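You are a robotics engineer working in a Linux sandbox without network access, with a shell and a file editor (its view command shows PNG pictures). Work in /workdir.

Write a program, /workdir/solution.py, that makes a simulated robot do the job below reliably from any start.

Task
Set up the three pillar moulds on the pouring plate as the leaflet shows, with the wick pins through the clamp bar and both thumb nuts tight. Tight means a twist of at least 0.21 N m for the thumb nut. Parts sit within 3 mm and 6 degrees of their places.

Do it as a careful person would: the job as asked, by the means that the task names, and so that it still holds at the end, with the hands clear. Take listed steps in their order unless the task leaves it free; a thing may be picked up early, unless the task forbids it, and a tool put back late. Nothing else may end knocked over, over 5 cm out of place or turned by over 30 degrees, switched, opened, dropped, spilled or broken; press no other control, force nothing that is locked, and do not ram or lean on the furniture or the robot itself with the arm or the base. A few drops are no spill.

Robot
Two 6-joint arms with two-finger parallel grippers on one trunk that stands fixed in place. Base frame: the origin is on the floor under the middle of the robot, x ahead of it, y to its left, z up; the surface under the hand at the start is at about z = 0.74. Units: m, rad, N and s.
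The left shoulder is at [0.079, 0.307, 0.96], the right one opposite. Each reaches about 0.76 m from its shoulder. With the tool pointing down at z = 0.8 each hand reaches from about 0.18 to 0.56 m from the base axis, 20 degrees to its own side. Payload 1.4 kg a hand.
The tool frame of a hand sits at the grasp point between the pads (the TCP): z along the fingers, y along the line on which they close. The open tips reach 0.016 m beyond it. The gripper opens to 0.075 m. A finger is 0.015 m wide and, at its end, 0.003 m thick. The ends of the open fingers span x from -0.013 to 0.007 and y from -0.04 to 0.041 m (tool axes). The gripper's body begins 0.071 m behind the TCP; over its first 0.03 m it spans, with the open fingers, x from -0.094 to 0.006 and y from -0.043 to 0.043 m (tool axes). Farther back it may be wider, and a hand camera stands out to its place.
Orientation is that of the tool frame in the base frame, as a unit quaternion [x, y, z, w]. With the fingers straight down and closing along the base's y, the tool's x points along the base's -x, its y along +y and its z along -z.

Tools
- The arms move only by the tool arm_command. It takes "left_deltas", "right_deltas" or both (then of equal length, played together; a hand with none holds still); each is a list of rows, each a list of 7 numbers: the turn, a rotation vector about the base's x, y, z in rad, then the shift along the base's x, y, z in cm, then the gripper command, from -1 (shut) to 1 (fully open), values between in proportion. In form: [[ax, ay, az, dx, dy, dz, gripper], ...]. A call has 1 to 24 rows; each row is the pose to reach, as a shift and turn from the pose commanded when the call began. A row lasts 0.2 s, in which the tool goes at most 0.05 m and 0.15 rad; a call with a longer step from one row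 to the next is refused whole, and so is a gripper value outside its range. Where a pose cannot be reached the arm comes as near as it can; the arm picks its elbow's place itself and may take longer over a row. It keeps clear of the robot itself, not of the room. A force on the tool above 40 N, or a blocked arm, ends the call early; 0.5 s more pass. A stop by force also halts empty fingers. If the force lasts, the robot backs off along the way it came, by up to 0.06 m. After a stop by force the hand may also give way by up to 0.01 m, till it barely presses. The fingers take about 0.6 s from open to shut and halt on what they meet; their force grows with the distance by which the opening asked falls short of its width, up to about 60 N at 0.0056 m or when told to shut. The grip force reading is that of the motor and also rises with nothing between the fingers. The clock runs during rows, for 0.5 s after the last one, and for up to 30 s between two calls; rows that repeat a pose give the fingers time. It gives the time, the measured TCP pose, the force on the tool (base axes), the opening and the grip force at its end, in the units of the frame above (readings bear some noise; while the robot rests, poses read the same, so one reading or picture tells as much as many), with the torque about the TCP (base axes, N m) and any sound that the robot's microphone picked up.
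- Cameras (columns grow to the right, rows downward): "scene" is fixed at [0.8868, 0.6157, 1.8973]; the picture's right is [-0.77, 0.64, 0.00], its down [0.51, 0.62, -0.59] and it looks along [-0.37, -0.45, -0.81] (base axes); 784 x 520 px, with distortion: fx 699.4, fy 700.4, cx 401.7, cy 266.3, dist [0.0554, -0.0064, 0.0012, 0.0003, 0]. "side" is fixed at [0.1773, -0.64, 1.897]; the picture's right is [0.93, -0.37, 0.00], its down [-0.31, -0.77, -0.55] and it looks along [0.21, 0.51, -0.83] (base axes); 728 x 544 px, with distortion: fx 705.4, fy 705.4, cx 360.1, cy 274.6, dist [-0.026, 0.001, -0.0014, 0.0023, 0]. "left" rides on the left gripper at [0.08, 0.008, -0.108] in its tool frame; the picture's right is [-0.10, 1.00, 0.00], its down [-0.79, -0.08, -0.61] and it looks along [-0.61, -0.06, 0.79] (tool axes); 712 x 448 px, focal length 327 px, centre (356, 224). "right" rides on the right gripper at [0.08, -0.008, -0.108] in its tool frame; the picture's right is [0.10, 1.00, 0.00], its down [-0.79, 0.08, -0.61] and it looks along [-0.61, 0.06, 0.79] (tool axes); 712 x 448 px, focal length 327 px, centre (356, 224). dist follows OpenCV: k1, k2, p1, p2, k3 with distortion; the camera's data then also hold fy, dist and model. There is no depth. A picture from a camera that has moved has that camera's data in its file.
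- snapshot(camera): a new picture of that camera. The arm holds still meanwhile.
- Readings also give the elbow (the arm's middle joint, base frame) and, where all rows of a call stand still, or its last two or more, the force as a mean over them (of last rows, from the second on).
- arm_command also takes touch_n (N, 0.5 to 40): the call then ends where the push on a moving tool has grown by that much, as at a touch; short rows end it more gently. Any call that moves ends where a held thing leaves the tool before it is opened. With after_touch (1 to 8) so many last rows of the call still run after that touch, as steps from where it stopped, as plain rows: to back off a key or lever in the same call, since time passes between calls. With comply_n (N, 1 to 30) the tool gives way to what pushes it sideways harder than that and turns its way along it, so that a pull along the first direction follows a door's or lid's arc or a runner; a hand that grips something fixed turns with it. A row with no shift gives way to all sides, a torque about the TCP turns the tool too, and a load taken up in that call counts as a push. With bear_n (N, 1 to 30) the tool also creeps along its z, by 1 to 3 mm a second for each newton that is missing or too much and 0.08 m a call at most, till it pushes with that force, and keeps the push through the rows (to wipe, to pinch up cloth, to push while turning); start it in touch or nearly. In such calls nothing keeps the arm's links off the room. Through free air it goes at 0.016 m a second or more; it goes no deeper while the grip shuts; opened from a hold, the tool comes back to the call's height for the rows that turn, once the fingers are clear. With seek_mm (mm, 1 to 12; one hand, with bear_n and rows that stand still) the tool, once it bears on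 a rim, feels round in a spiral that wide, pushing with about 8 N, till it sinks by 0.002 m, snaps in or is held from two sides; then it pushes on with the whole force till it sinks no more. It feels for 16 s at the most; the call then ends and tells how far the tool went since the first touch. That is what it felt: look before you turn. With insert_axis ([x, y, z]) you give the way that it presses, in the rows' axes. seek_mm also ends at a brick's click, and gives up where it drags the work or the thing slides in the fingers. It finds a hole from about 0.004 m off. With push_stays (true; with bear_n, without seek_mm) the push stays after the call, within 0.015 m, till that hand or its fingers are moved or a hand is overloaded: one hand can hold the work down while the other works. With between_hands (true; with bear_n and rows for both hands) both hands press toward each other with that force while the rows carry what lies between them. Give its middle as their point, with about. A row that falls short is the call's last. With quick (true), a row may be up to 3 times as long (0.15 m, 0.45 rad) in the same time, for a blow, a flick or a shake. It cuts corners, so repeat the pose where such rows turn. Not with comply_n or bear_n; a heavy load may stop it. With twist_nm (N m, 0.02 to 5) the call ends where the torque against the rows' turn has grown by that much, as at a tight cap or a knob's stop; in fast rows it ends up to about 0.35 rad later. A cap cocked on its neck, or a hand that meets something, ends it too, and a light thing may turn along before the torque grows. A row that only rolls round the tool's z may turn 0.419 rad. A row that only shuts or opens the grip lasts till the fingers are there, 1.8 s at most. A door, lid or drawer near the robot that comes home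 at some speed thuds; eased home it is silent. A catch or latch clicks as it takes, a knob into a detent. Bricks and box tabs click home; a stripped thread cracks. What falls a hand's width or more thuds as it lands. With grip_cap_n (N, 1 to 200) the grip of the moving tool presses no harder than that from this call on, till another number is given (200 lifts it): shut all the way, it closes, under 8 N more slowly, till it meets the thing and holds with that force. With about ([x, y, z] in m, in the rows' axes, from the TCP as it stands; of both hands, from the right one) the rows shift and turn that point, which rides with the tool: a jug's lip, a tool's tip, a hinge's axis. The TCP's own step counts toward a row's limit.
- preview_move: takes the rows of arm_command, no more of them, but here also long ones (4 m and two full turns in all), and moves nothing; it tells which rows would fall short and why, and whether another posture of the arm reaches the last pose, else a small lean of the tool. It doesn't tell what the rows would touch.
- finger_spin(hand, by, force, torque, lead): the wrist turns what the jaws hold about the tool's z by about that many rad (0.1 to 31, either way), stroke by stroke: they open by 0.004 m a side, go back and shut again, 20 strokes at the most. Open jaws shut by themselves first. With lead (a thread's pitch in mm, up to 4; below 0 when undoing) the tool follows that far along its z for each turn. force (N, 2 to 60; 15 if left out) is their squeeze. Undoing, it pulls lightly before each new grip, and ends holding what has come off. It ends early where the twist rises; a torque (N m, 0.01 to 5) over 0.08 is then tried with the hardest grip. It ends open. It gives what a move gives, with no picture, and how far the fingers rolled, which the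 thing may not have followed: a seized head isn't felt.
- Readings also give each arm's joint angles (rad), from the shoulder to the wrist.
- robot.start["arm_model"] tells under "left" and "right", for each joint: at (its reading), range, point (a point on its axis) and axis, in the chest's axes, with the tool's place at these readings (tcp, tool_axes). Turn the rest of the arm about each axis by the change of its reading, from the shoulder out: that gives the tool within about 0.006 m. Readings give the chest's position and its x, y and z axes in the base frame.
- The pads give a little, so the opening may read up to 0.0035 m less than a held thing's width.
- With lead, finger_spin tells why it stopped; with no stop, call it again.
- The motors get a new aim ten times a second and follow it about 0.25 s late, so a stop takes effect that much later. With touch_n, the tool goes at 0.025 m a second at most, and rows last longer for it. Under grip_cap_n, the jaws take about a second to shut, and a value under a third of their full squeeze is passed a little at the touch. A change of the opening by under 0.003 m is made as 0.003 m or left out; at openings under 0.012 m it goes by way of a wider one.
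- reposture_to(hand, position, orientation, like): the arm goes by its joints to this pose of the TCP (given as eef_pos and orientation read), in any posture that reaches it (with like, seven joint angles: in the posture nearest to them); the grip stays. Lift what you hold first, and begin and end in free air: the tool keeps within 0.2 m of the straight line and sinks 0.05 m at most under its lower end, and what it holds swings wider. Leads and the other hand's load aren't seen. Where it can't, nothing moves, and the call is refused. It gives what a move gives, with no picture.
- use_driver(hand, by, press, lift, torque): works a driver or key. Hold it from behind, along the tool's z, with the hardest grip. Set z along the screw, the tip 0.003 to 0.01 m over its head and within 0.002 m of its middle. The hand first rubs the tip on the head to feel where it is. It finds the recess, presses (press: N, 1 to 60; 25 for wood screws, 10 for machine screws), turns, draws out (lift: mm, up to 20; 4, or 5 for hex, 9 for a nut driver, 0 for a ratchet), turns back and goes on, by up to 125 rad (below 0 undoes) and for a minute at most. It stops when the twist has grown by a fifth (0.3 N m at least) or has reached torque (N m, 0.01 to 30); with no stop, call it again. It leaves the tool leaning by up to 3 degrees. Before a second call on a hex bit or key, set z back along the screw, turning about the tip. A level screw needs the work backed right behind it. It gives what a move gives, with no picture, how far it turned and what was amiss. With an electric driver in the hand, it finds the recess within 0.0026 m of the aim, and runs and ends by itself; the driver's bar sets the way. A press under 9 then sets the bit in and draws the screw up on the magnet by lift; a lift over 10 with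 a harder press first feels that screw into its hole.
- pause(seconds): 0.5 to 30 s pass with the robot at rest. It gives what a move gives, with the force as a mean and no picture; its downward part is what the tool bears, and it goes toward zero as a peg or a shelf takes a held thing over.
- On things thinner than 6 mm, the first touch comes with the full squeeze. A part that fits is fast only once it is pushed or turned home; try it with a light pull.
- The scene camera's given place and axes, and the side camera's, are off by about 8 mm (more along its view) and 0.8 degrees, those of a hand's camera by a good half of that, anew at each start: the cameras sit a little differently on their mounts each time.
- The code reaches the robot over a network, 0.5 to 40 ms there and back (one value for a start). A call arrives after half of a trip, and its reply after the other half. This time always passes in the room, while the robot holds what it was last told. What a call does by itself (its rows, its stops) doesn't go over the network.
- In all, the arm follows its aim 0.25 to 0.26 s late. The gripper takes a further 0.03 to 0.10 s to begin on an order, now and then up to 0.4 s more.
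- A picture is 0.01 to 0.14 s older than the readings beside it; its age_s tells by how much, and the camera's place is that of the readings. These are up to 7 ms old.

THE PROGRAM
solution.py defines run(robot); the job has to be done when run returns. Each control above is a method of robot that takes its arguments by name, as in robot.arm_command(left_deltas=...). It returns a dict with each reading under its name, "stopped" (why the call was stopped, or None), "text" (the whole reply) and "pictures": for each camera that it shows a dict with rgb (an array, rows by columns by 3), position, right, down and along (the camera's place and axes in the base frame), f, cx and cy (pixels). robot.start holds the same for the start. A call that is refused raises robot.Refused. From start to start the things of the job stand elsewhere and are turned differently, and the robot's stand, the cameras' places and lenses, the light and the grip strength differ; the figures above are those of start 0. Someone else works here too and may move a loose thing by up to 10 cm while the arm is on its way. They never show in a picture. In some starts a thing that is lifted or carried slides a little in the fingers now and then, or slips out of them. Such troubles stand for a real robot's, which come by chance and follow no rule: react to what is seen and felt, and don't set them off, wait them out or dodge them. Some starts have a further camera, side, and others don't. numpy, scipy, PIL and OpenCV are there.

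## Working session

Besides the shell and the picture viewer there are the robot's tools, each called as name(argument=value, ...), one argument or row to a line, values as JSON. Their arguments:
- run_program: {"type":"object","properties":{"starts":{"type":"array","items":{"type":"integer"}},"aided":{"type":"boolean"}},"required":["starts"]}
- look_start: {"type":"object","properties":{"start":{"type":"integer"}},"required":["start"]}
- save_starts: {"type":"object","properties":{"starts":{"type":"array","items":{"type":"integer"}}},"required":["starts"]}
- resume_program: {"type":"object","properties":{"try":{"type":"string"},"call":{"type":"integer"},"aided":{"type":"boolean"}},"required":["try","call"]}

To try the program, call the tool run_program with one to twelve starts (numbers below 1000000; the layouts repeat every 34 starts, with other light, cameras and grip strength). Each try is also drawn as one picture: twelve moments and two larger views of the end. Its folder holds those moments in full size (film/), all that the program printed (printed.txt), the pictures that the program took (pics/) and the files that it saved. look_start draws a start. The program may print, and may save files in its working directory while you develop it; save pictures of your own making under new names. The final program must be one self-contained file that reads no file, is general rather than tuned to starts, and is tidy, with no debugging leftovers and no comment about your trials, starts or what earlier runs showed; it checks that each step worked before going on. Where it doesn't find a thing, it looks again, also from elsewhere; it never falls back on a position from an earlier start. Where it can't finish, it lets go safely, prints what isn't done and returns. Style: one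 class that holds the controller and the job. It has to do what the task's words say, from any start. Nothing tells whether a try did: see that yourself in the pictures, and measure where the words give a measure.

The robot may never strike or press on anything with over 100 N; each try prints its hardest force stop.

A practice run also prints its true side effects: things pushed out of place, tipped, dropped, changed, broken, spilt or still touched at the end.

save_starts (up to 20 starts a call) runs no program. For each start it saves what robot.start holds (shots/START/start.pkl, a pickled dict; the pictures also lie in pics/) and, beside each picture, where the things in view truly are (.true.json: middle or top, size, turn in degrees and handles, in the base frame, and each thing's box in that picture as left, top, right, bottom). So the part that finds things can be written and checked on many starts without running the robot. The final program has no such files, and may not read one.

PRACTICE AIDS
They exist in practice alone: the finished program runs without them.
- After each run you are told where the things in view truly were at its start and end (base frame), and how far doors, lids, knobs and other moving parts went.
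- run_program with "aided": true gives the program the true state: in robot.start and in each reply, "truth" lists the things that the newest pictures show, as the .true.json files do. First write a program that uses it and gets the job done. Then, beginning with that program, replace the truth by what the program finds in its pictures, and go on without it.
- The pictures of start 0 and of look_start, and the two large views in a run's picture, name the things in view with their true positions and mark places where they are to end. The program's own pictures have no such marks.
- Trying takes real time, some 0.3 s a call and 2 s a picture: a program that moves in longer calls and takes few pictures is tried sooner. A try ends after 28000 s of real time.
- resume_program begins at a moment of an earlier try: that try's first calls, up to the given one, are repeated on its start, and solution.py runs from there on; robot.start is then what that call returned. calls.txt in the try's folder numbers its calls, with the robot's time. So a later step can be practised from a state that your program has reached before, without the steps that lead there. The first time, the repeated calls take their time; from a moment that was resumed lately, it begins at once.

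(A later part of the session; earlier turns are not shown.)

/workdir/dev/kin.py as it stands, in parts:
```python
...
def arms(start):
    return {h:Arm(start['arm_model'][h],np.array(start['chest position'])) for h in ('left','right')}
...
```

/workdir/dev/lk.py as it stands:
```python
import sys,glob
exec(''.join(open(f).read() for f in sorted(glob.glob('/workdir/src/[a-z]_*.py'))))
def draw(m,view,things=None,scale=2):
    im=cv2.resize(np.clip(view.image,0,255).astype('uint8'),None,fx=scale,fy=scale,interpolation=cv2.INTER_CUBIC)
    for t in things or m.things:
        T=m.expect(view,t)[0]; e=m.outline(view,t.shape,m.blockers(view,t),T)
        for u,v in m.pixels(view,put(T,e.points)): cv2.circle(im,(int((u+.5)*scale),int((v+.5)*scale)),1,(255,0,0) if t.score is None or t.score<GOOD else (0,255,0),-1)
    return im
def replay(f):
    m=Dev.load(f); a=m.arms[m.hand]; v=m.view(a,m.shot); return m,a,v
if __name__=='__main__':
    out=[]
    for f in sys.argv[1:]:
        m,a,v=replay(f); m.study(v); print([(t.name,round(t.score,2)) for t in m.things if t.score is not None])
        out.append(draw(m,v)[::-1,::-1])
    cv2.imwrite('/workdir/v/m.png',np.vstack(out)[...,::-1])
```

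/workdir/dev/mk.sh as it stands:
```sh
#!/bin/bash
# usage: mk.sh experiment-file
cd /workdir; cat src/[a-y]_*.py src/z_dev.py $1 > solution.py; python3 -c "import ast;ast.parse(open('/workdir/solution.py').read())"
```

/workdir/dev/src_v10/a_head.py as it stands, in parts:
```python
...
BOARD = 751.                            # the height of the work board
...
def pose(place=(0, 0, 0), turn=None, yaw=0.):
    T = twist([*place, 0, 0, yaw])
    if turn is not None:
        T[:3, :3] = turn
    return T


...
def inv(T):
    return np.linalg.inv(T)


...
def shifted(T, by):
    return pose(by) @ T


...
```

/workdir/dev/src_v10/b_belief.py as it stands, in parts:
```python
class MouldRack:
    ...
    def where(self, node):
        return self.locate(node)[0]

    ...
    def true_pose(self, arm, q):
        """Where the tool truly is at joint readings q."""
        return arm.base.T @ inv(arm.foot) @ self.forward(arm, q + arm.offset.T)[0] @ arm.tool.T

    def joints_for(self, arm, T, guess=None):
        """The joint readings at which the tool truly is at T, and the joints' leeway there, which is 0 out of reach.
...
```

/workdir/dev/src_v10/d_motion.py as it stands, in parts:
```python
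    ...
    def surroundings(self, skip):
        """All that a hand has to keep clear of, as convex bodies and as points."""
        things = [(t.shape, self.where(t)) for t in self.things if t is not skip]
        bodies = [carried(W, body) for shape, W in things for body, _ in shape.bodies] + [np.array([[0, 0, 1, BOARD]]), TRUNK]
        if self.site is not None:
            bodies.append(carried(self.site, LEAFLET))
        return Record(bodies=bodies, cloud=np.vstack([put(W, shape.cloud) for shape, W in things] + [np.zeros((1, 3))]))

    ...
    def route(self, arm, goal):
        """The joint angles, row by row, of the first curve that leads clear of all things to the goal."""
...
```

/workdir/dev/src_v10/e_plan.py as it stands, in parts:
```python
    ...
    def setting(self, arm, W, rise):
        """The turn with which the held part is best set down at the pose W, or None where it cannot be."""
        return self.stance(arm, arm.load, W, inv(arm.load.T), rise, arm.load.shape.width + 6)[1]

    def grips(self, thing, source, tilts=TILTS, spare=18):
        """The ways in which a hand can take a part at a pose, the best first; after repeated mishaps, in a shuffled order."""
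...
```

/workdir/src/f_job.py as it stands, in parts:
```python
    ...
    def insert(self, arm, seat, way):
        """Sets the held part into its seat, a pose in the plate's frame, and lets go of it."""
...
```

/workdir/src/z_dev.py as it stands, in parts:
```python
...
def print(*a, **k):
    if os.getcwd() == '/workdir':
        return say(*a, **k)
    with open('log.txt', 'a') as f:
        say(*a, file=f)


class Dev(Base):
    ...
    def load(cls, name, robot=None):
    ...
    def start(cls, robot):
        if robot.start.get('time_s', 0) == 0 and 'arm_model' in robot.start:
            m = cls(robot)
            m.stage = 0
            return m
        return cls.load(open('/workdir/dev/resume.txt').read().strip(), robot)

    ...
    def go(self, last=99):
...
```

View /workdir/v/z.png

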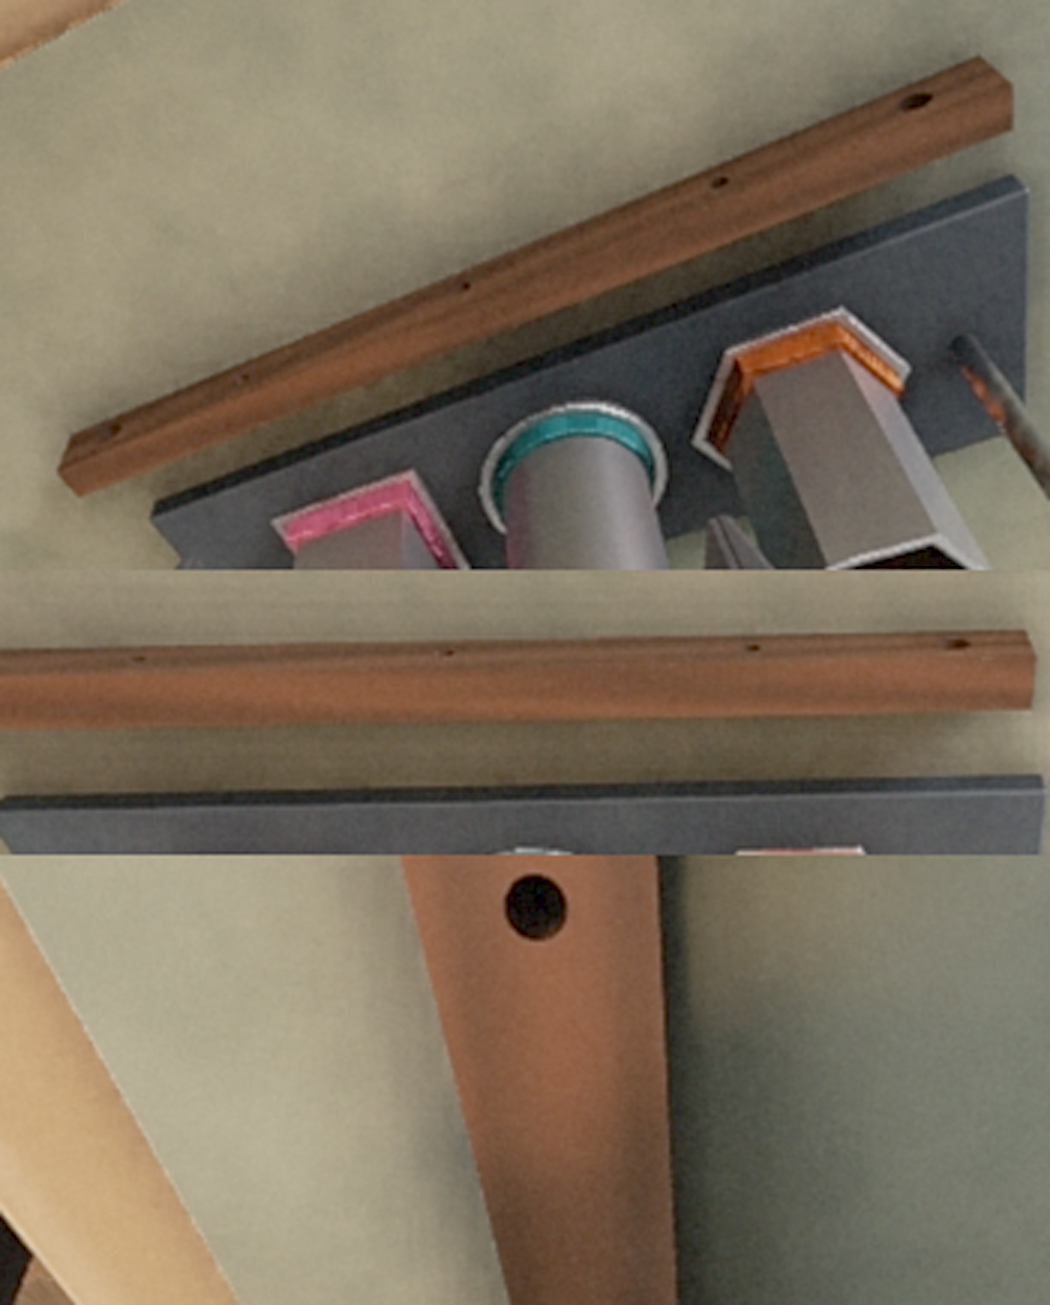

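View /workdir/v/s.png

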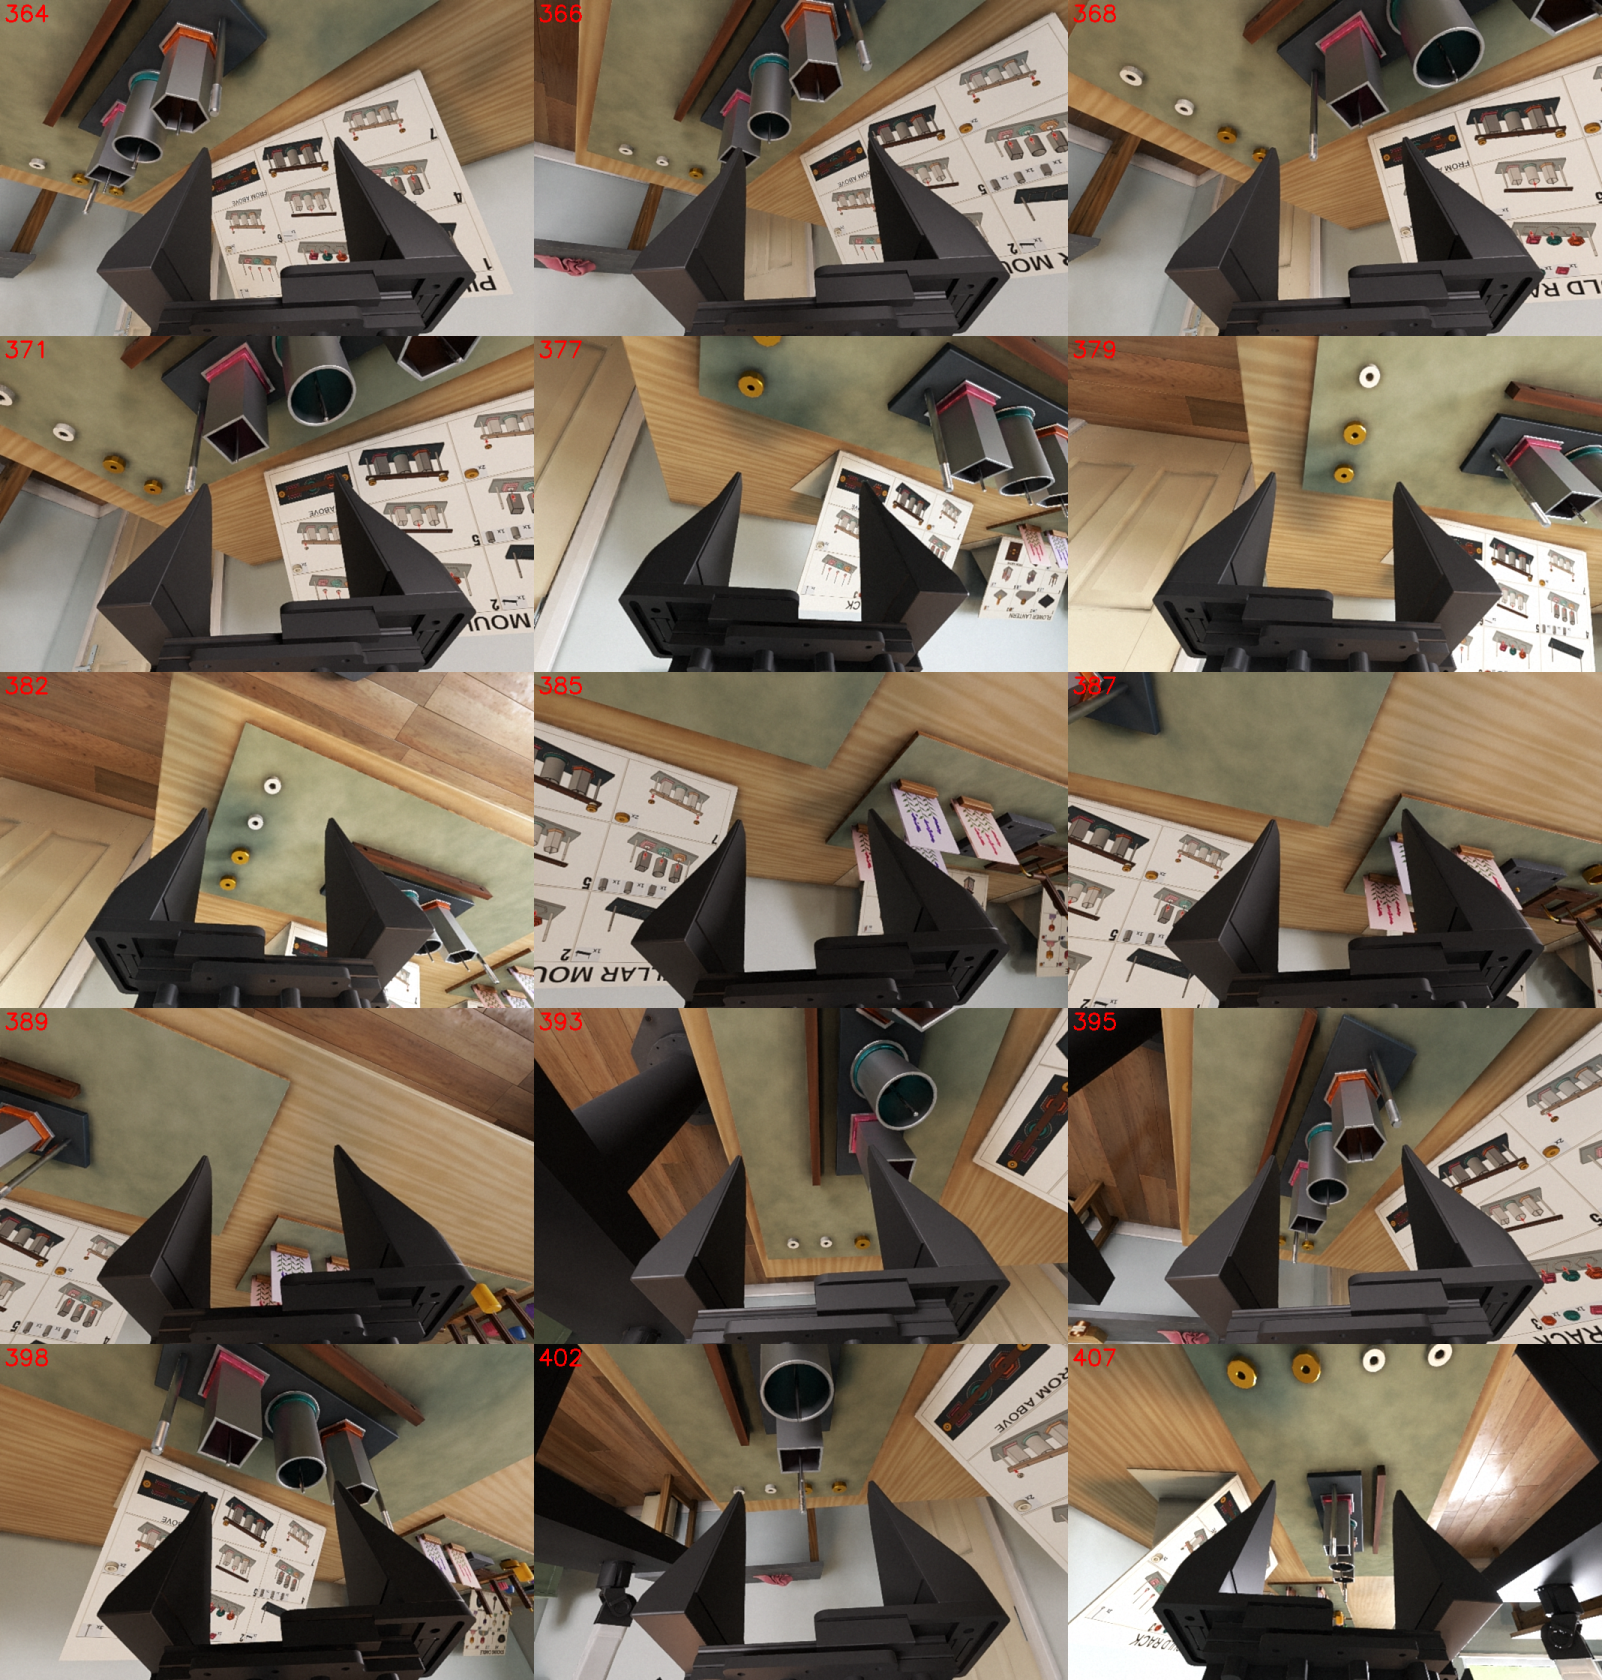

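```bash
cd /workdir; cat > dev/x23.py <<'E'


def run(robot):
    Dev.start(robot).go(15)
E
dev/mk.sh dev/x23.py; cat src/b_belief.py; grep -h "   ! " runs/0[5-7]*/log.txt | grep -i reach | cut -c1-330 | tail -8
```

```text
class MouldRack:
    """The controller and the job."""

    def __init__(self, robot):
        self.robot, self.reply = robot, robot.start
        self.kit = kit()
        self.P = np.zeros((0, 0))
        self.nodes, self.things = [], []
        self.arms = {hand: self.make_arm(hand) for hand in HANDS}
        self.plate = self.site = None
        self.lost, self.strayed, self.done = [], set(), set()
        self.shaken = self.checked = False      # whether the rack needs a check, and has had one in this step
        self.dice, self.mishaps = np.random.default_rng(0), 0

    # ---- The filter: a tree of uncertain poses ----

    def add_node(self, T, parent, covariance, **facts):
        n = len(self.P)
        self.P = np.pad(self.P, (0, 6))
        self.P[n:, n:] = covariance
        self.nodes.append(Record(T=T, parent=parent, block=slice(n, n + 6), **facts))
        return self.nodes[-1]

    def add_thing(self, name, T, covariance):
        self.things.append(self.add_node(T, None, covariance, name=name, shape=self.kit[name], score=None,
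                                         trust=1., placed=None, astray=False, snug=False, tries=0))
        return self.things[-1]

    def forget(self, thing):
        """Marks a thing that has left its place to be searched for."""
        W = self.where(thing)
        if thing is self.plate:
            self.reset(thing, upright(W), None, self.resting(10, 5))
            thing.astray = True
        else:
            self.things = [t for t in self.things if t is not thing]
            self.lost.append(W[:3, 3])
        self.strayed.add(thing.name)

    @staticmethod
    def resting(across, turn, T=np.eye(4)):
        """The covariance of a thing that rests at the pose T and may have been pushed about."""
        A = np.kron(np.eye(2), T[:3, :3].T)
        return A @ spread(across, .15, .1, turn) @ A.T

    def reset(self, node, T, parent, covariance):
        """Forgets what was known of a node and gives it a pose relative to a parent."""
        node.T, node.parent = T, parent
        self.P[node.block] = self.P[:, node.block] = 0
        self.P[node.block, node.block] = covariance

    def locate(self, node):
        """A node's pose in the base frame, and how it changes in its own axes with the filter's state."""
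        J = np.zeros((6, len(self.P)))
        if node is None:
            return np.eye(4), J
        T, J = self.locate(node.parent)
        if hasattr(node, 'hand'):
            arm = self.arms[node.hand]
            F, rates = self.forward(arm, arm.q + arm.offset.T)
            link = inv(arm.foot) @ F
            T, J = T @ link, adjoint(inv(link)) @ J
            J[:, arm.offset.block] = np.kron(np.eye(2), F[:3, :3].T) @ rates
        J = adjoint(inv(node.T)) @ J
        J[:, node.block] += np.eye(6)
        return T @ node.T, J

    def where(self, node):
        return self.locate(node)[0]

    def correct(self, G, H, pull):
        """A Kalman update by a measurement of G x with information H and information vector pull."""
        K = self.P @ G.T @ inv(np.eye(6) + H @ G @ self.P @ G.T)
        x = K @ pull
        self.P -= K @ H @ G @ self.P
        self.P = (self.P + self.P.T) / 2
        for node in self.nodes:
            node.T = node.T + x[node.block] if node.T.ndim == 1 else node.T @ twist(x[node.block])

    # ---- The arms ----

    def make_arm(self, hand):
        spec, chest = self.reply['arm_model'][hand], 1000 * np.array(self.reply['chest position'])
        points = 1000 * np.array(spec['point'])[JOINTS] + chest
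        axes = np.array(spec['axis'])[JOINTS]
        axes /= np.linalg.norm(axes, axis=1)[:, None]
        screws = np.zeros((6, 4, 4))
        for K, axis, point in zip(screws, axes, points):
            K[:3, :3], K[:3, 3] = skew(axis), np.cross(point, axis)
        tool = pose(1000 * np.array(spec['tcp']) + chest, Rotation.from_matrix(np.transpose(spec['tool_axes'])).as_matrix())
        arm = Record(hand=hand, points=points, axes=axes, screws=screws, zero=np.array(spec['at'])[JOINTS], zero_tool=tool,
                     limits=np.array(spec['range'])[JOINTS].T, foot=pose(points[0]), grip=OPEN, load=None, held=0.,
                     mounted=False, adrift=False, clarity=.6, fits=0, sag=np.zeros(6), friction=FRICTION.copy())
        arm.limits[0, 2] = .4       # the elbow never comes straight
        self.read(arm)
        arm.aim = arm.seen_at = arm.reading
        picture = self.reply['pictures'][hand]
        camera = pose(1000 * np.array(picture['position']), Rotation.from_matrix(
            np.c_[picture['right'], picture['down'], picture['along']]).as_matrix())
        arm.offset = self.add_node(np.zeros(6), None, np.diag(np.square([.7, .8, .8, 1.8, 1.8, 1.8])) * DEG ** 2)
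        arm.base = self.add_node(arm.foot, None, spread(6, 4, .5, .5))
        arm.tool = self.add_node(np.eye(4), arm.base, spread(.5, .5, .12, .12), hand=hand)
        arm.camera = self.add_node(inv(arm.reading) @ camera, arm.tool, spread(4, 6, .6, .4))
        return arm

    def other(self, arm):
        return self.arms[HANDS[arm.hand == 'left']]

    def read(self, arm):
        r, hand = self.reply, arm.hand
        arm.reading = pose(1000 * np.array(r[hand + '_eef_pos']), Rotation.from_quat(r[hand + '_orientation']).as_matrix())
        arm.q = self.backward(arm, arm.reading, np.array(r[hand + '_joint angles'])[JOINTS], arm.limits + [[-1], [1]], 2)[0]
        arm.opening = 1000 * r[hand + '_width']

    @staticmethod
    def forward(arm, q):
        """The tool's pose for joint angles q, and its rates of shift and turn for each joint."""
        T, points, axes = np.tile(np.eye(4), q.shape[:-1] + (1, 1)), [], []
        for i, K in enumerate(arm.screws):
            points.append(T[..., :3, :3] @ arm.points[i] + T[..., :3, 3])
            axes.append(T[..., :3, :3] @ arm.axes[i])
            angle = (q[..., i] - arm.zero[i])[..., None, None]
            T = T @ (np.eye(4) + np.sin(angle) * K + (1 - np.cos(angle)) * (K @ K))
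        T = T @ arm.zero_tool
        points, axes = np.stack(points, -2), np.stack(axes, -2)
        return T, np.swapaxes(np.concatenate([np.cross(axes, T[..., None, :3, 3] - points), axes], -1), -1, -2)

    def backward(self, arm, T, q, limits, rounds):
        """Joint angles for poses T, from the guess q on, and by how much they miss."""
        weight = np.array([1, 1, 1, 200, 200, 200.])
        for _ in range(rounds):
            F, rates = self.forward(arm, q)
            J = rates * weight[:, None]
            step = np.linalg.solve(np.swapaxes(J, -1, -2) @ J + 10 * np.eye(6),
                                   np.swapaxes(J, -1, -2) @ (gap(F, T) * weight)[..., None])[..., 0]
            q = np.clip(q + step / np.maximum(1, np.abs(step).max(-1, keepdims=True) / .5), *limits)
        return q, np.linalg.norm(gap(self.forward(arm, q)[0], T) * weight, axis=-1)

    def true_pose(self, arm, q):
        """Where the tool truly is at joint readings q."""
        return arm.base.T @ inv(arm.foot) @ self.forward(arm, q + arm.offset.T)[0] @ arm.tool.T

    def joints_for(self, arm, T, guess=None):
        """The joint readings at which the tool truly is at T, and the joints' leeway there, which is 0 out of reach.

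        The limits hold both for the readings and for the joints' true angles.
        """
        rounds = 6
        if guess is None:
            out = T[..., :2, 3] - arm.points[0, :2]
            guess = [0, .4, 1.5, .8, 1.57, 0] + np.arctan2(out[..., 1:], out[..., :1]) * np.eye(6)[0] * arm.axes[0, 2]
            rounds = 14
        ideal = arm.foot @ inv(arm.base.T) @ T @ inv(arm.tool.T)
        q, miss = self.backward(arm, ideal, guess + arm.offset.T, arm.limits + arm.offset.T, rounds)
        true, short = self.backward(arm, T, q, arm.limits, 5)
        both = np.stack([q - arm.offset.T, true])
        return both[0], np.minimum(both - arm.limits[0], arm.limits[1] - both).min(0) * (np.maximum(miss, short) < 1)[..., None]
```

save_starts(
  starts=[176,181],
)

```text
shots/176: start.pkl, pics/000_scene.true.json, pics/000_right.true.json, pics/000_left.true.json, pics/000_side.true.json
shots/181: start.pkl, pics/000_scene.true.json, pics/000_right.true.json, pics/000_left.true.json, pics/000_side.true.json
```

run_program(
  starts=[181],
  aided=true,
)

```text
start 181: the program ran to its end; ended at 742 s after 442 calls; force stops 0; side effects: none; picture: runs/076_start181/film.png
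truly, at the start (base frame, m): pouring plate middle [0.413, 0.242, 0.822], turned -92.0 degrees; hexagon seal middle [0.36, 0.474, 0.761], turned -92.0 degrees; wick pin middle [0.463, 0.56, 0.805], turned -92.0 degrees; hexagon mould tube middle [0.245, 0.017, 0.793], turned -92.0 degrees; round seal middle [0.261, 0.477, 0.761], turned -92.0 degrees; wick pin middle [0.363, 0.564, 0.805], turned -92.0 degrees; round mould tube middle [0.445, 0.011, 0.793], turned -92.0 degrees; square seal middle [0.46, 0.47, 0.761], turned -92.0 degrees; wick pin middle [0.264, 0.567, 0.805], turned -92.0 degrees; square mould tube middle [0.345, 0.014, 0.793], turned -92.0 degrees; clamp bar middle [0.263, 0.247, 0.757], turned -92.0 degrees; nylon collar middle [0.242, -0.073, 0.755], turned -92.0 degrees; nylon collar middle [0.307, -0.075, 0.755], turned -92.0 degrees; thumb nut middle [0.377, -0.077, 0.758], turned -92.0 degrees; thumb nut middle [0.447, -0.08, 0.758], turned -92.0 degrees; pillar mould work board middle [0.353, 0.244, 0.745], turned -92.0 degrees
truly, at the end (base frame, m): pouring plate middle [0.413, 0.242, 0.822], turned -92.0 degrees; hexagon seal middle [0.416, 0.32, 0.773], turned -152.0 degrees; wick pin middle [0.41, 0.164, 0.829], turned -97.0 degrees; hexagon mould tube middle [0.416, 0.32, 0.817], turned -93.0 degrees; round seal middle [0.412, 0.242, 0.773], turned -143.0 degrees; wick pin middle [0.412, 0.242, 0.829], turned -148.0 degrees; round mould tube middle [0.413, 0.241, 0.817], turned -58.0 degrees; square seal middle [0.41, 0.164, 0.773], turned -93.0 degrees; wick pin middle [0.416, 0.32, 0.829], turned -172.0 degrees; square mould tube middle [0.41, 0.164, 0.817], turned 177.0 degrees; clamp bar middle [0.413, 0.242, 0.866],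 turned -92.0 degrees; nylon collar middle [0.416, 0.371, 0.876], turned -79.0 degrees; nylon collar middle [0.409, 0.112, 0.876], turned -64.0 degrees; thumb nut middle [0.417, 0.372, 0.896], turned -24.0 degrees; thumb nut middle [0.408, 0.112, 0.896], turned -81.0 degrees; pillar mould work board middle [0.353, 0.244, 0.745], turned -92.0 degrees
TROUBLE 77 the square seal is not where it was
TROUBLE 308 the clamp bar does not go home
```

```bash
cd /workdir; sed -n '/STEP 11/,/STEP 14/p' runs/076_start181/log.txt | cut -c1-175
```

```text
STEP 11 clamp bar on
 grasp clamp bar 1.7 left 0
  look 272 left t=481.9 [-0.1 -0.9  1. ] [-0.  -0.1 -0. ] ppl1.04 cba1.09 stu1.03 rtu1.03 0.7 
  look 274 left t=484.2 [ 0.3 -1.4  0.3] [ 0.1 -0.1 -0.1] ppl0.99 cba1.08 stu1.02 0.5 
  jaws 21.2 51.3
  look 279 left t=492.5 [-1.5 -0.4 -0.7] [-0.3 -0.2  0.1] ppl1.07 cba1.10 rse0.77 stu1.04 rtu1.07 wpi0.63 0.6  slid [ 0.2  0.  -0.3] [0.  0.1 0. ]
  look 281 left t=495.9 [-0.8 -0.4 -1.2] [-0.1 -0.1 -0.4] ppl1.13 cba1.08 rtu0.95 0.4  slid [ 0.2  0.  -0.2] [0.  0.1 0. ]
  settle True 4 [[0.5, 0.5, 0.4], [0.4, 0.5, 0.4]] sag [-0. -2. -2.  3.  3.  0.] fr [2. 5. 3. 5. 3. 3.]
    off [-1.   0.8 31.7] [ 0.   0.3 -0. ] [[0.6, -0.9, 6.8]]
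  look 290 left t=507.9 [-0.4 -0.5 -1.3] [ 0.2  0.1 -0. ] ppl1.14 cba1.08 rtu0.96 0.4  slid [ 0.1  0.  -0.1] [0. 0. 0.]
    off [-1.1  1.4 30.5] [-0.   0.  -0.2] [[-1.0, -0.7, 5.9]]
  look 296 left t=517.6 [-0.2 -0.  -0.2] [ 0. -0.  0.] ppl1.12 cba1.07 rtu0.96 0.3  slid [ 0.1  0.  -0.1] [0.  0.1 0. ]
    off [-1.4  0.9 30.8] [ 0.1 -0.2  0.3] [[-2.1, -1.0, 4.8]]
  look 302 left t=530.7 [-0.2 -0.2  0.5] [ 0.  -0.1  0. ] ppl0.93 cba1.10 stu1.01 rtu1.07 0.3  slid [ 0.  0. -0.] [ 0.   0.1 -0. ]
  look 308 left t=538.1 [-0.6  0.5  0.1] [-0.1 -0.2  0.1] ppl1.02 cba1.11 stu1.03 rtu0.96 0.4 
   cmp clamp bar [294.9 242.6 757. ] [-2.1 -0.4  0. ] -90.1 -90.0 tilt 0 rel [   3.1 -116.     6. ]
 TROUBLE 308 538.1 RuntimeError('the clamp bar does not go home')
  look 310 left t=544.4 [0.2 0.6 0.1] [-0.1 -0.  -0. ] ppl1.02 hse0.82 htu1.07 wpi0.89 rse0.98 stu1.09 rtu1.08 wpi0.82 wpi0.64 0.7 
  look 312 left t=548.6 [0.5 0.5 0.4] [ 0. -0.  0.] ppl1.12 cba0.99 rse0.76 stu1.06 rtu1.10 wpi0.97 wpi0.81 sse0.81 0.5 
  look 314 left t=551.7 [-0.3  0.2 -0. ] [-0.1  0.1 -0.1] ppl1.03 hse0.86 htu1.11 wpi0.75 rse0.84 stu1.12 rtu1.13 wpi0.91 wpi0.79 0.7 
STEP 11 clamp bar on
 grasp clamp bar 1.6 left 0
  look 316 left t=557.9 [-0.7  0.7  0.4] [-0.1 -0.1  0.1] ppl1.07 cba1.17 stu1.05 rtu1.03 0.4 
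  look 318 left t=559.9 [ 0.4 -0.9 -0.2] [ 0.1  0.1 -0.2] ppl0.89 cba1.16 stu1.07 rtu1.08 0.5 
  jaws 21.2 51.8
  look 323 left t=567.9 [-0.6 -0.5  0.6] [ 0.  -0.1 -0.1] ppl0.95 cba1.13 rse0.81 stu1.09 rtu1.13 wpi0.64 0.4  slid [0.1 0.  0.3] [ 0.   0.1 -0.1]
  look 325 left t=571.0 [-0.8 -0.6 -0.9] [-0.2 -0.   0.1] ppl1.08 cba1.12 rtu1.05 0.2  slid [ 0.1  0.  -0.2] [0.  0.1 0. ]
  settle True 5 [[-0.1, -0.3, 0.2], [-0.5, -0.3, 0.4]] sag [-1. -3.  0.  0.  2.  0.] fr [2. 6. 3. 5. 3. 3.]
    off [ 0.3 -1.  22.9] [-0.2  0.2  0. ] [[0.7, 0.4, 0.1]]
    off [-0.5  0.3  9.7] [0.1 0.5 0. ] [[-2.5, -0.4, -1.8]]
  look 337 left t=590.2 [-0.3  0.3  0. ] [ 0.  -0.1  0.1] ppl1.08 cba0.98 rtu1.01 0.3  slid [ 0.1  0.  -0.1] [0. 0. 0.]
    off [ 0.1  0.  -0.8] [-0.1  0.1  0.1] [[-1.6, -0.3, 6.5]]
    off [ 0.1  0.  -0.8] [-0.1  0.1  0.1] [[-1.6, -0.3, 6.5]]
  look 341 left t=594.9 [-0.4 -0.4 -1.5] [-0.2 -0.  -0. ] ppl1.07 cba1.03 stu1.01 rtu1.05 0.3 
   cmp clamp bar [410.6 240.6 866.4] [-2.4 -1.4  0.4] -92.2 -92.0 tilt 0 rel [  0.   0. 115.]
    off [0.3 0.1 0.5] [ 0.4  0.1 -0.1] []
CHECKPOINT stage 12 call 341 t=594.9 cpu=110 clock=07:44:08
STEP 12 collar on the left stud
 grasp collar 1.7 left 0
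  look 343 left t=600.2 [ 0.3  0.1 -0. ] [ 0.  -0.   0.1] cco1.02 cco1.09 tnu1.01 tnu0.99 0.2 
  look 345 left t=602.0 [ 0.3  0.2 -0.1] [0. 0. 0.] cco1.06 cco1.12 tnu1.01 tnu1.02 0.2 
  jaws 20.8 40.0
  look 352 left t=617.9 [-0.2  0.5 -0.3] [0.2 0.1 0. ] ppl1.03 cba0.91 htu0.96 stu1.03 cco1.05 rtu1.07 0.4  slid [-0.1 -0.  -0.6] [-0.   1.4 -0. ]
  look 354 left t=619.6 [ 0.3 -0.9  0. ] [ 0.1 -0.1 -0.1] ppl1.02 cba0.92 htu1.02 stu1.01 cco1.04 rtu1.07 0.4  slid [ 0.2  0.  -0.2] [-0.   0.5  0. ]
    off [-0.7 -0.6  9.9] [0.1 0.  0.1] [[0.8, 0.2, 0.9]]
  look 358 left t=624.0 [ 0.  -0.1  0.2] [ 0.1 -0.  -0. ] ppl1.00 cba0.86 htu1.00 stu1.03 cco1.07 rtu1.02 0.4  slid [ 0.1  0.  -0.1] [-0.   0.4  0. ]
    off [-0.5 -0.3 -0.4] [0.3 0.3 0.1] [[0.8, -0.6, 1.8]]
    off [-0.5 -0.3 -0.4] [0.3 0.3 0.1] [[0.8, -0.6, 1.8]]
  look 362 left t=628.3 [ 0.1 -0.2 -0.5] [-0.  -0.1  0.1] ppl1.04 cba1.00 htu1.01 stu1.05 cco1.07 rtu1.09 0.4 
   cmp collar [414.7 370.3 876.6] [-2.3 -0.7  0.6] -47.0 -79.0 tilt 0 rel [-129.1   -0.6  125. ]
    off [-0.3 -0.2  0.4] [ 0.3  0.3 -0. ] []
CHECKPOINT stage 13 call 362 t=628.3 cpu=114 clock=07:45:02
STEP 13 collar on the right stud
 grasp collar 1.8 left 10
  look 364 left t=634.5 [0.1 0.2 0. ] [0.1 0.  0.1] cco1.02 tnu1.00 tnu1.02 0.2 
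  look 366 left t=636.2 [-0.   0.3 -0.3] [0.1 0.1 0.1] cco1.06 tnu1.02 tnu1.02 0.2 
  jaws 20.8 40.4
  look 372 left t=646.4 [-0.3 -0.4  0.2] [ 0.   0.3 -0. ] ppl1.01 cba1.01 stu1.01 cco1.04 0.3  slid [0.5 0.  0.1] [-0.   1.4  0. ]
  look 374 left t=648.1 [-0.2  0.4  0.5] [-0.   0.1 -0.1] ppl1.08 cba1.04 stu1.04 cco1.05 tnu0.95 0.3  slid [ 0.1  0.  -0.1] [0.  0.3 0. ]
    off [-0.  -0.4 11.3] [-0.  -0.  -0.1] [[-0.3, -0.2, 0.5]]
  look 378 left t=652.6 [-0.2  0.3  0.3] [-0.1  0.1 -0. ] ppl1.01 cba1.07 stu1.04 cco0.99 tnu1.05 tnu0.93 0.3  slid [ 0.1  0.  -0.1] [ 0.   0.3 -0. ]
    off [-0.1  0.1  0.3] [ 0.   0.  -0.1] [[-0.9, -0.5, 2.9]]
    off [-0.1  0.1  0.3] [ 0.   0.  -0.1] [[-0.9, -0.5, 2.9]]
  look 382 left t=656.8 [-0.3 -0.4  0.4] [ 0.1  0.1 -0. ] ppl1.02 cba1.08 stu1.00 cco1.03 0.3 
   cmp collar [405.9 110.6 877. ] [-3.1 -1.4  1. ] -32.1 -64.0 tilt 0 rel [130.1   0.6 125. ]
    off [-0.1  0.2  0.4] [-0.2  0.6 -0. ] []
CHECKPOINT stage 14 call 382 t=656.8 cpu=117 clock=07:45:49
STEP 14 thumb nut on the left stud
```

```bash
cd /workdir; cat > solution.py <<'E'
def run(robot):
    print({k: v for k, v in robot.start.items() if k not in ('pictures', 'arm_model', 'truth', 'text')})
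    print(robot.start['text'][:900])
E
```

```text
(no output)
```

resume_program(
  try="074_start181",
  call=322,
)

```text
start 181: the program ran to its end; ended at 559 s after 0 calls; force stops 0; side effects: mr collar1 is still touched; picture: runs/077_start181/film.png
truly, at the start (base frame, m): pouring plate middle [0.413, 0.242, 0.822], turned -92.0 degrees; hexagon seal middle [0.36, 0.474, 0.761], turned -92.0 degrees; wick pin middle [0.463, 0.56, 0.805], turned -92.0 degrees; hexagon mould tube middle [0.245, 0.017, 0.793], turned -92.0 degrees; round seal middle [0.261, 0.477, 0.761], turned -92.0 degrees; wick pin middle [0.363, 0.564, 0.805], turned -92.0 degrees; round mould tube middle [0.445, 0.011, 0.793], turned -92.0 degrees; square seal middle [0.46, 0.47, 0.761], turned -92.0 degrees; wick pin middle [0.264, 0.567, 0.805], turned -92.0 degrees; square mould tube middle [0.345, 0.014, 0.793], turned -92.0 degrees; clamp bar middle [0.263, 0.247, 0.757], turned -92.0 degrees; nylon collar middle [0.242, -0.073, 0.755], turned -92.0 degrees; nylon collar middle [0.307, -0.075, 0.755], turned -92.0 degrees; thumb nut middle [0.377, -0.077, 0.758], turned -92.0 degrees; thumb nut middle [0.447, -0.08, 0.758], turned -92.0 degrees; pillar mould work board middle [0.353, 0.244, 0.745], turned -92.0 degrees
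truly, at the end (base frame, m): pouring plate middle [0.413, 0.242, 0.822], turned -92.0 degrees; hexagon seal middle [0.416, 0.32, 0.773], turned -152.0 degrees; wick pin middle [0.41, 0.164, 0.829], turned -97.0 degrees; hexagon mould tube middle [0.416, 0.32, 0.817], turned -93.0 degrees; round seal middle [0.413, 0.241, 0.773], turned -98.0 degrees; wick pin middle [0.413, 0.242, 0.829], turned -147.0 degrees; round mould tube middle [0.412, 0.241, 0.817], turned -5.0 degrees; square seal middle [0.411, 0.164, 0.773], turned -92.0 degrees; wick pin middle [0.415, 0.32, 0.829], turned -171.0 degrees; square mould tube middle [0.41, 0.164, 0.817], turned 177.0 degrees; clamp bar middle [0.413, 0.241, 0.866], turned -92.0 degrees; nylon collar middle [0.417, 0.449, 0.755], turned -19.0 degrees; nylon collar middle [0.196, 0.251, 0.864], turned -80.0 degrees; thumb nut middle [0.377, -0.077, 0.758], turned -92.0 degrees; thumb nut middle [0.447, -0.08, 0.758], turned -92.0 degrees; pillar mould work board middle [0.353, 0.244, 0.745], turned -92.0 degrees
{'stopped': None, 'time_s': 558.5, 'left_eef_pos': [0.1945, 0.2498, 0.8744], 'left_orientation': [0.718, 0.696, -0.007, -0.004], 'left_ft_force': [0.2, 0.9, 0.4], 'left_wrist_torque': [0.01, -0.01, 0.01], 'left_width': 0.0204, 'left_finger_force': 38.2, 'left_joint angles': [0.604, -0.342, 0.0, 2.534, 0.96, 1.559, -0.998], 'left_elbow': [0.004, 0.3389, 1.2089], 'right_eef_pos': [0.243, -0.4559, 1.0318], 'right_orientation': [0.342, 0.935, -0.035, 0.09], 'right_ft_force': [-0.4, 0.3, -1.0], 'right_wrist_torque': [-0.02, 0.01, -0.01], 'right_width': 0.075, 'right_finger_force': 0.1, 'right_joint angles': [-0.703, -0.11, 0.0, 1.707, 1.351, 1.574, -0.002], 'right_elbow': [0.0531, -0.2941, 1.222], "left joints allow a turn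 about the tool's z of": [0.873, -0.873], 'chest position': [-0.0001, -0.0001, 0.96], 'chest axes': [[1.0, 0.0, 0.0], [0.0, 1.0, 0.0], [0.0, 0.0, 1.0]]}
time_s: 558.5
left_eef_pos: [0.1945, 0.2498, 0.8744]
left_orientation: [0.718, 0.696, -0.007, -0.004]
left_ft_force: [0.2, 0.9, 0.4]
left_wrist_torque: [0.01, -0.01, 0.01]
left_width: 0.0204
left_finger_force: 38.2
left_joint angles: [0.604, -0.342, 0.0, 2.534, 0.96, 1.559, -0.998]
left_elbow: [0.004, 0.3389, 1.2089]
right_eef_pos: [0.243, -0.4559, 1.0318]
right_orientation: [0.342, 0.935, -0.035, 0.09]
right_ft_force: [-0.4, 0.3, -1.0]
right_wrist_torque: [-0.02, 0.01, -0.01]
right_width: 0.075
right_finger_force: 0.1
right_joint angles: [-0.703, -0.11, 0.0, 1.707, 1.351, 1.574, -0.002]
right_elbow: [0.0531, -0.2941, 1.222]
left joints allow a turn about the tool's z of: [0.873, -0.873]
chest position: [-0.0001, -0.0001, 0.96]
chest axes: [[1.0, 0.0, 0.0], [0.0, 1.0, 0.0], [0.0, 0.0, 1.0]]
```

resume_program(
  try="074_start181",
  call=325,
)

```text
start 181: the program ran to its end; ended at 570 s after 0 calls; force stops 0; side effects: mr collar1 is still touched; picture: runs/078_start181/film.png
truly, at the start (base frame, m): pouring plate middle [0.413, 0.242, 0.822], turned -92.0 degrees; hexagon seal middle [0.36, 0.474, 0.761], turned -92.0 degrees; wick pin middle [0.463, 0.56, 0.805], turned -92.0 degrees; hexagon mould tube middle [0.245, 0.017, 0.793], turned -92.0 degrees; round seal middle [0.261, 0.477, 0.761], turned -92.0 degrees; wick pin middle [0.363, 0.564, 0.805], turned -92.0 degrees; round mould tube middle [0.445, 0.011, 0.793], turned -92.0 degrees; square seal middle [0.46, 0.47, 0.761], turned -92.0 degrees; wick pin middle [0.264, 0.567, 0.805], turned -92.0 degrees; square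 mould tube middle [0.345, 0.014, 0.793], turned -92.0 degrees; clamp bar middle [0.263, 0.247, 0.757], turned -92.0 degrees; nylon collar middle [0.242, -0.073, 0.755], turned -92.0 degrees; nylon collar middle [0.307, -0.075, 0.755], turned -92.0 degrees; thumb nut middle [0.377, -0.077, 0.758], turned -92.0 degrees; thumb nut middle [0.447, -0.08, 0.758], turned -92.0 degrees; pillar mould work board middle [0.353, 0.244, 0.745], turned -92.0 degrees
truly, at the end (base frame, m): pouring plate middle [0.413, 0.242, 0.822], turned -92.0 degrees; hexagon seal middle [0.416, 0.32, 0.773], turned -152.0 degrees; wick pin middle [0.41, 0.164, 0.829], turned -97.0 degrees; hexagon mould tube middle [0.416, 0.32, 0.817], turned -93.0 degrees; round seal middle [0.413, 0.241, 0.773], turned -98.0 degrees; wick pin middle [0.413, 0.242, 0.829], turned -147.0 degrees; round mould tube middle [0.412, 0.241, 0.817], turned -5.0 degrees; square seal middle [0.411, 0.164, 0.773], turned -92.0 degrees; wick pin middle [0.415, 0.32, 0.829], turned -171.0 degrees; square mould tube middle [0.41, 0.164, 0.817], turned 177.0 degrees; clamp bar middle [0.413, 0.241, 0.866], turned -92.0 degrees; nylon collar middle [0.417, 0.449, 0.755], turned -19.0 degrees; nylon collar middle [0.203, 0.309, 0.889], turned 6.0 degrees; thumb nut middle [0.377, -0.077, 0.758], turned -92.0 degrees; thumb nut middle [0.447, -0.08, 0.758], turned -92.0 degrees; pillar mould work board middle [0.353, 0.244, 0.745], turned -92.0 degrees
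{'stopped': None, 'time_s': 569.9, 'left_eef_pos': [0.2055, 0.3082, 0.9001], 'left_orientation': [0.052, 0.999, 0.003, -0.011], 'left_ft_force': [-0.3, 0.9, 0.4], 'left_wrist_torque': [0.02, 0.0, -0.01], 'left_width': 0.0204, 'left_finger_force': 38.2, 'left_joint angles': [-0.012, -0.253, 0.0, 2.372, 1.044, 1.578, -0.117], 'left_elbow': [0.014, 0.2989, 1.2159], 'left hand out of reach, approached as far as the arm can': "row 22 (row 22: the arm would meet the robot's body; short by 0.005 m and 0.14 rad)", 'right_eef_pos': [0.2429, -0.456, 1.0318], 'right_orientation': [0.342, 0.935, -0.035, 0.09], 'right_ft_force': [-0.4, 0.3, -1.0], 'right_wrist_torque': [-0.02, 0.01, -0.01], 'right_width': 0.075, 'right_finger_force': 0.1, 'right_joint angles': [-0.703, -0.11, 0.0, 1.707, 1.351, 1.574, -0.002], 'right_elbow': [0.0531, -0.2941, 1.222], "left joints allow a turn about the tool's z of": [2.094, 0.0], 'chest position': [-0.0001, -0.0001, 0.96], 'chest axes': [[1.0, 0.0, 0.0], [0.0, 1.0, 0.0], [0.0, 0.0, 1.0]]}
time_s: 569.9
left_eef_pos: [0.2055, 0.3082, 0.9001]
left_orientation: [0.052, 0.999, 0.003, -0.011]
left_ft_force: [-0.3, 0.9, 0.4]
left_wrist_torque: [0.02, 0.0, -0.01]
left_width: 0.0204
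left_finger_force: 38.2
left_joint angles: [-0.012, -0.253, 0.0, 2.372, 1.044, 1.578, -0.117]
left_elbow: [0.014, 0.2989, 1.2159]
left hand out of reach, approached as far as the arm can: row 22 (row 22: the arm would meet the robot's body; short by 0.005 m and 0.14 rad)
right_eef_pos: [0.2429, -0.456, 1.0318]
right_orientation: [0.342, 0.935, -0.035, 0.09]
right_ft_force: [-0.4, 0.3, -1.0]
right_wrist_torque: [-0.02, 0.01, -0.01]
right_width: 0.075
right_finger_force: 0.1
right_joint angles: [-0.703, -0.11, 0.0, 1.707, 1.351, 1.574, -0.002]
right_elbow: [0.0531, -0.2941, 1.222]
left joints allow a turn about the tool's z of: [2.094, 0.0]
chest position: [-0.0001, -0.0001, 0.96]
chest axes: [[1.0, 0.0
```

```bash
cd /workdir; cat > dev/g22.py <<'E'
import sys; sys.path.insert(0,'/workdir/dev')
from lk import *
np.set_printoptions(precision=2,suppress=True,linewidth=200)
m=Dev.load('/workdir/runs/076_start181/ck_341.pkl'); arm=m.arms['left']
print(arm.points, arm.limits)
cs=sorted([t for t in m.things if t.name=='collar'],key=m.depth)
cs[0].T=pose([415,448,BOARD]); t=cs[1]
seat=pose([-130,0,121]); 
for mis in (1,):
    m.mishaps=mis
    for g in m.grips(t,m.where(t))[:6]:
        plan=m.plan(t,[g],m.where(m.plate)@seat,38)
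        if plan.cost==np.inf or plan.arm is not arm: continue
        W0=t.T; T=m.where(t)@plan.turn@plan.link; arm.q=m.joints_for(arm,shifted(T,[0,0,20]))[0]
        t.T,t.parent,arm.load,arm.opening,arm.grip=inv(plan.link),arm.tool,t,21,0
        turn=m.setting(arm,m.where(m.plate)@seat,38); goal=m.joints_for(arm,m.where(m.plate)@seat@turn@pose([0,0,38])@inv(t.T))[0]
        path=m.route(arm,goal); P=m.true_pose(arm,path)[:,:3,3]
        print('cost',round(plan.cost,2),'from',arm.q,'to',goal,'rows',len(path),'min radius',np.linalg.norm(P[:,:2]-arm.points[0,:2],axis=1).min().round(),'z',P[:,2].max().round())
        lane=m.lane(arm,goal,m.surroundings(t)); L=m.true_pose(arm,lane); print('  lane',len(lane),np.linalg.norm(L[:,:2,3]-arm.points[0,:2],axis=1).min().round(), np.abs(np.diff(lane,axis=0)).max())
        if g.cost<1.1 or 1: print(np.c_[P,path][::5].round(1)) if len(sys.argv)>1 else 0
        t.T,t.parent,arm.load=W0,None,None
E
OMP_NUM_THREADS=1 python3 dev/g22.py
```

```text
[[  59.9  299.9  919.1]
 [  74.4  313.6  960. ]
 [  88.7  327.1 1223.3]
 [ 268.5  497.2 1272. ]
 [ 297.4  524.6 1198.2]
 [ 268.5  498.  1162.8]] [[-2.58 -1.54  0.4  -1.54  0.03 -2.06]
 [ 3.02  2.06  3.05  1.54  3.11  2.06]]
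cost 1.71 from [ 1.06  0.98  1.14  1.03  1.56 -0.75] to [-0.32  0.42  1.52  1.2   1.57  1.24] rows 48 min radius 363.0 z 965.0
  lane 87 175.0 4.11898
cost 1.74 from [ 0.98  0.84  1.37  0.75  1.54 -0.03] to [-0.2   0.38  1.57  1.03  1.58  0.05] rows 48 min radius 215.0 z 935.0
  lane 82 215.0 0.05250914659368844
cost 2.03 from [ 0.98  0.69  1.66  0.44  1.53 -0.03] to [-0.2   0.21  1.8   0.79  1.58  0.05] rows 47 min radius 233.0 z 936.0
  lane 78 233.0 0.045610696904529124
```

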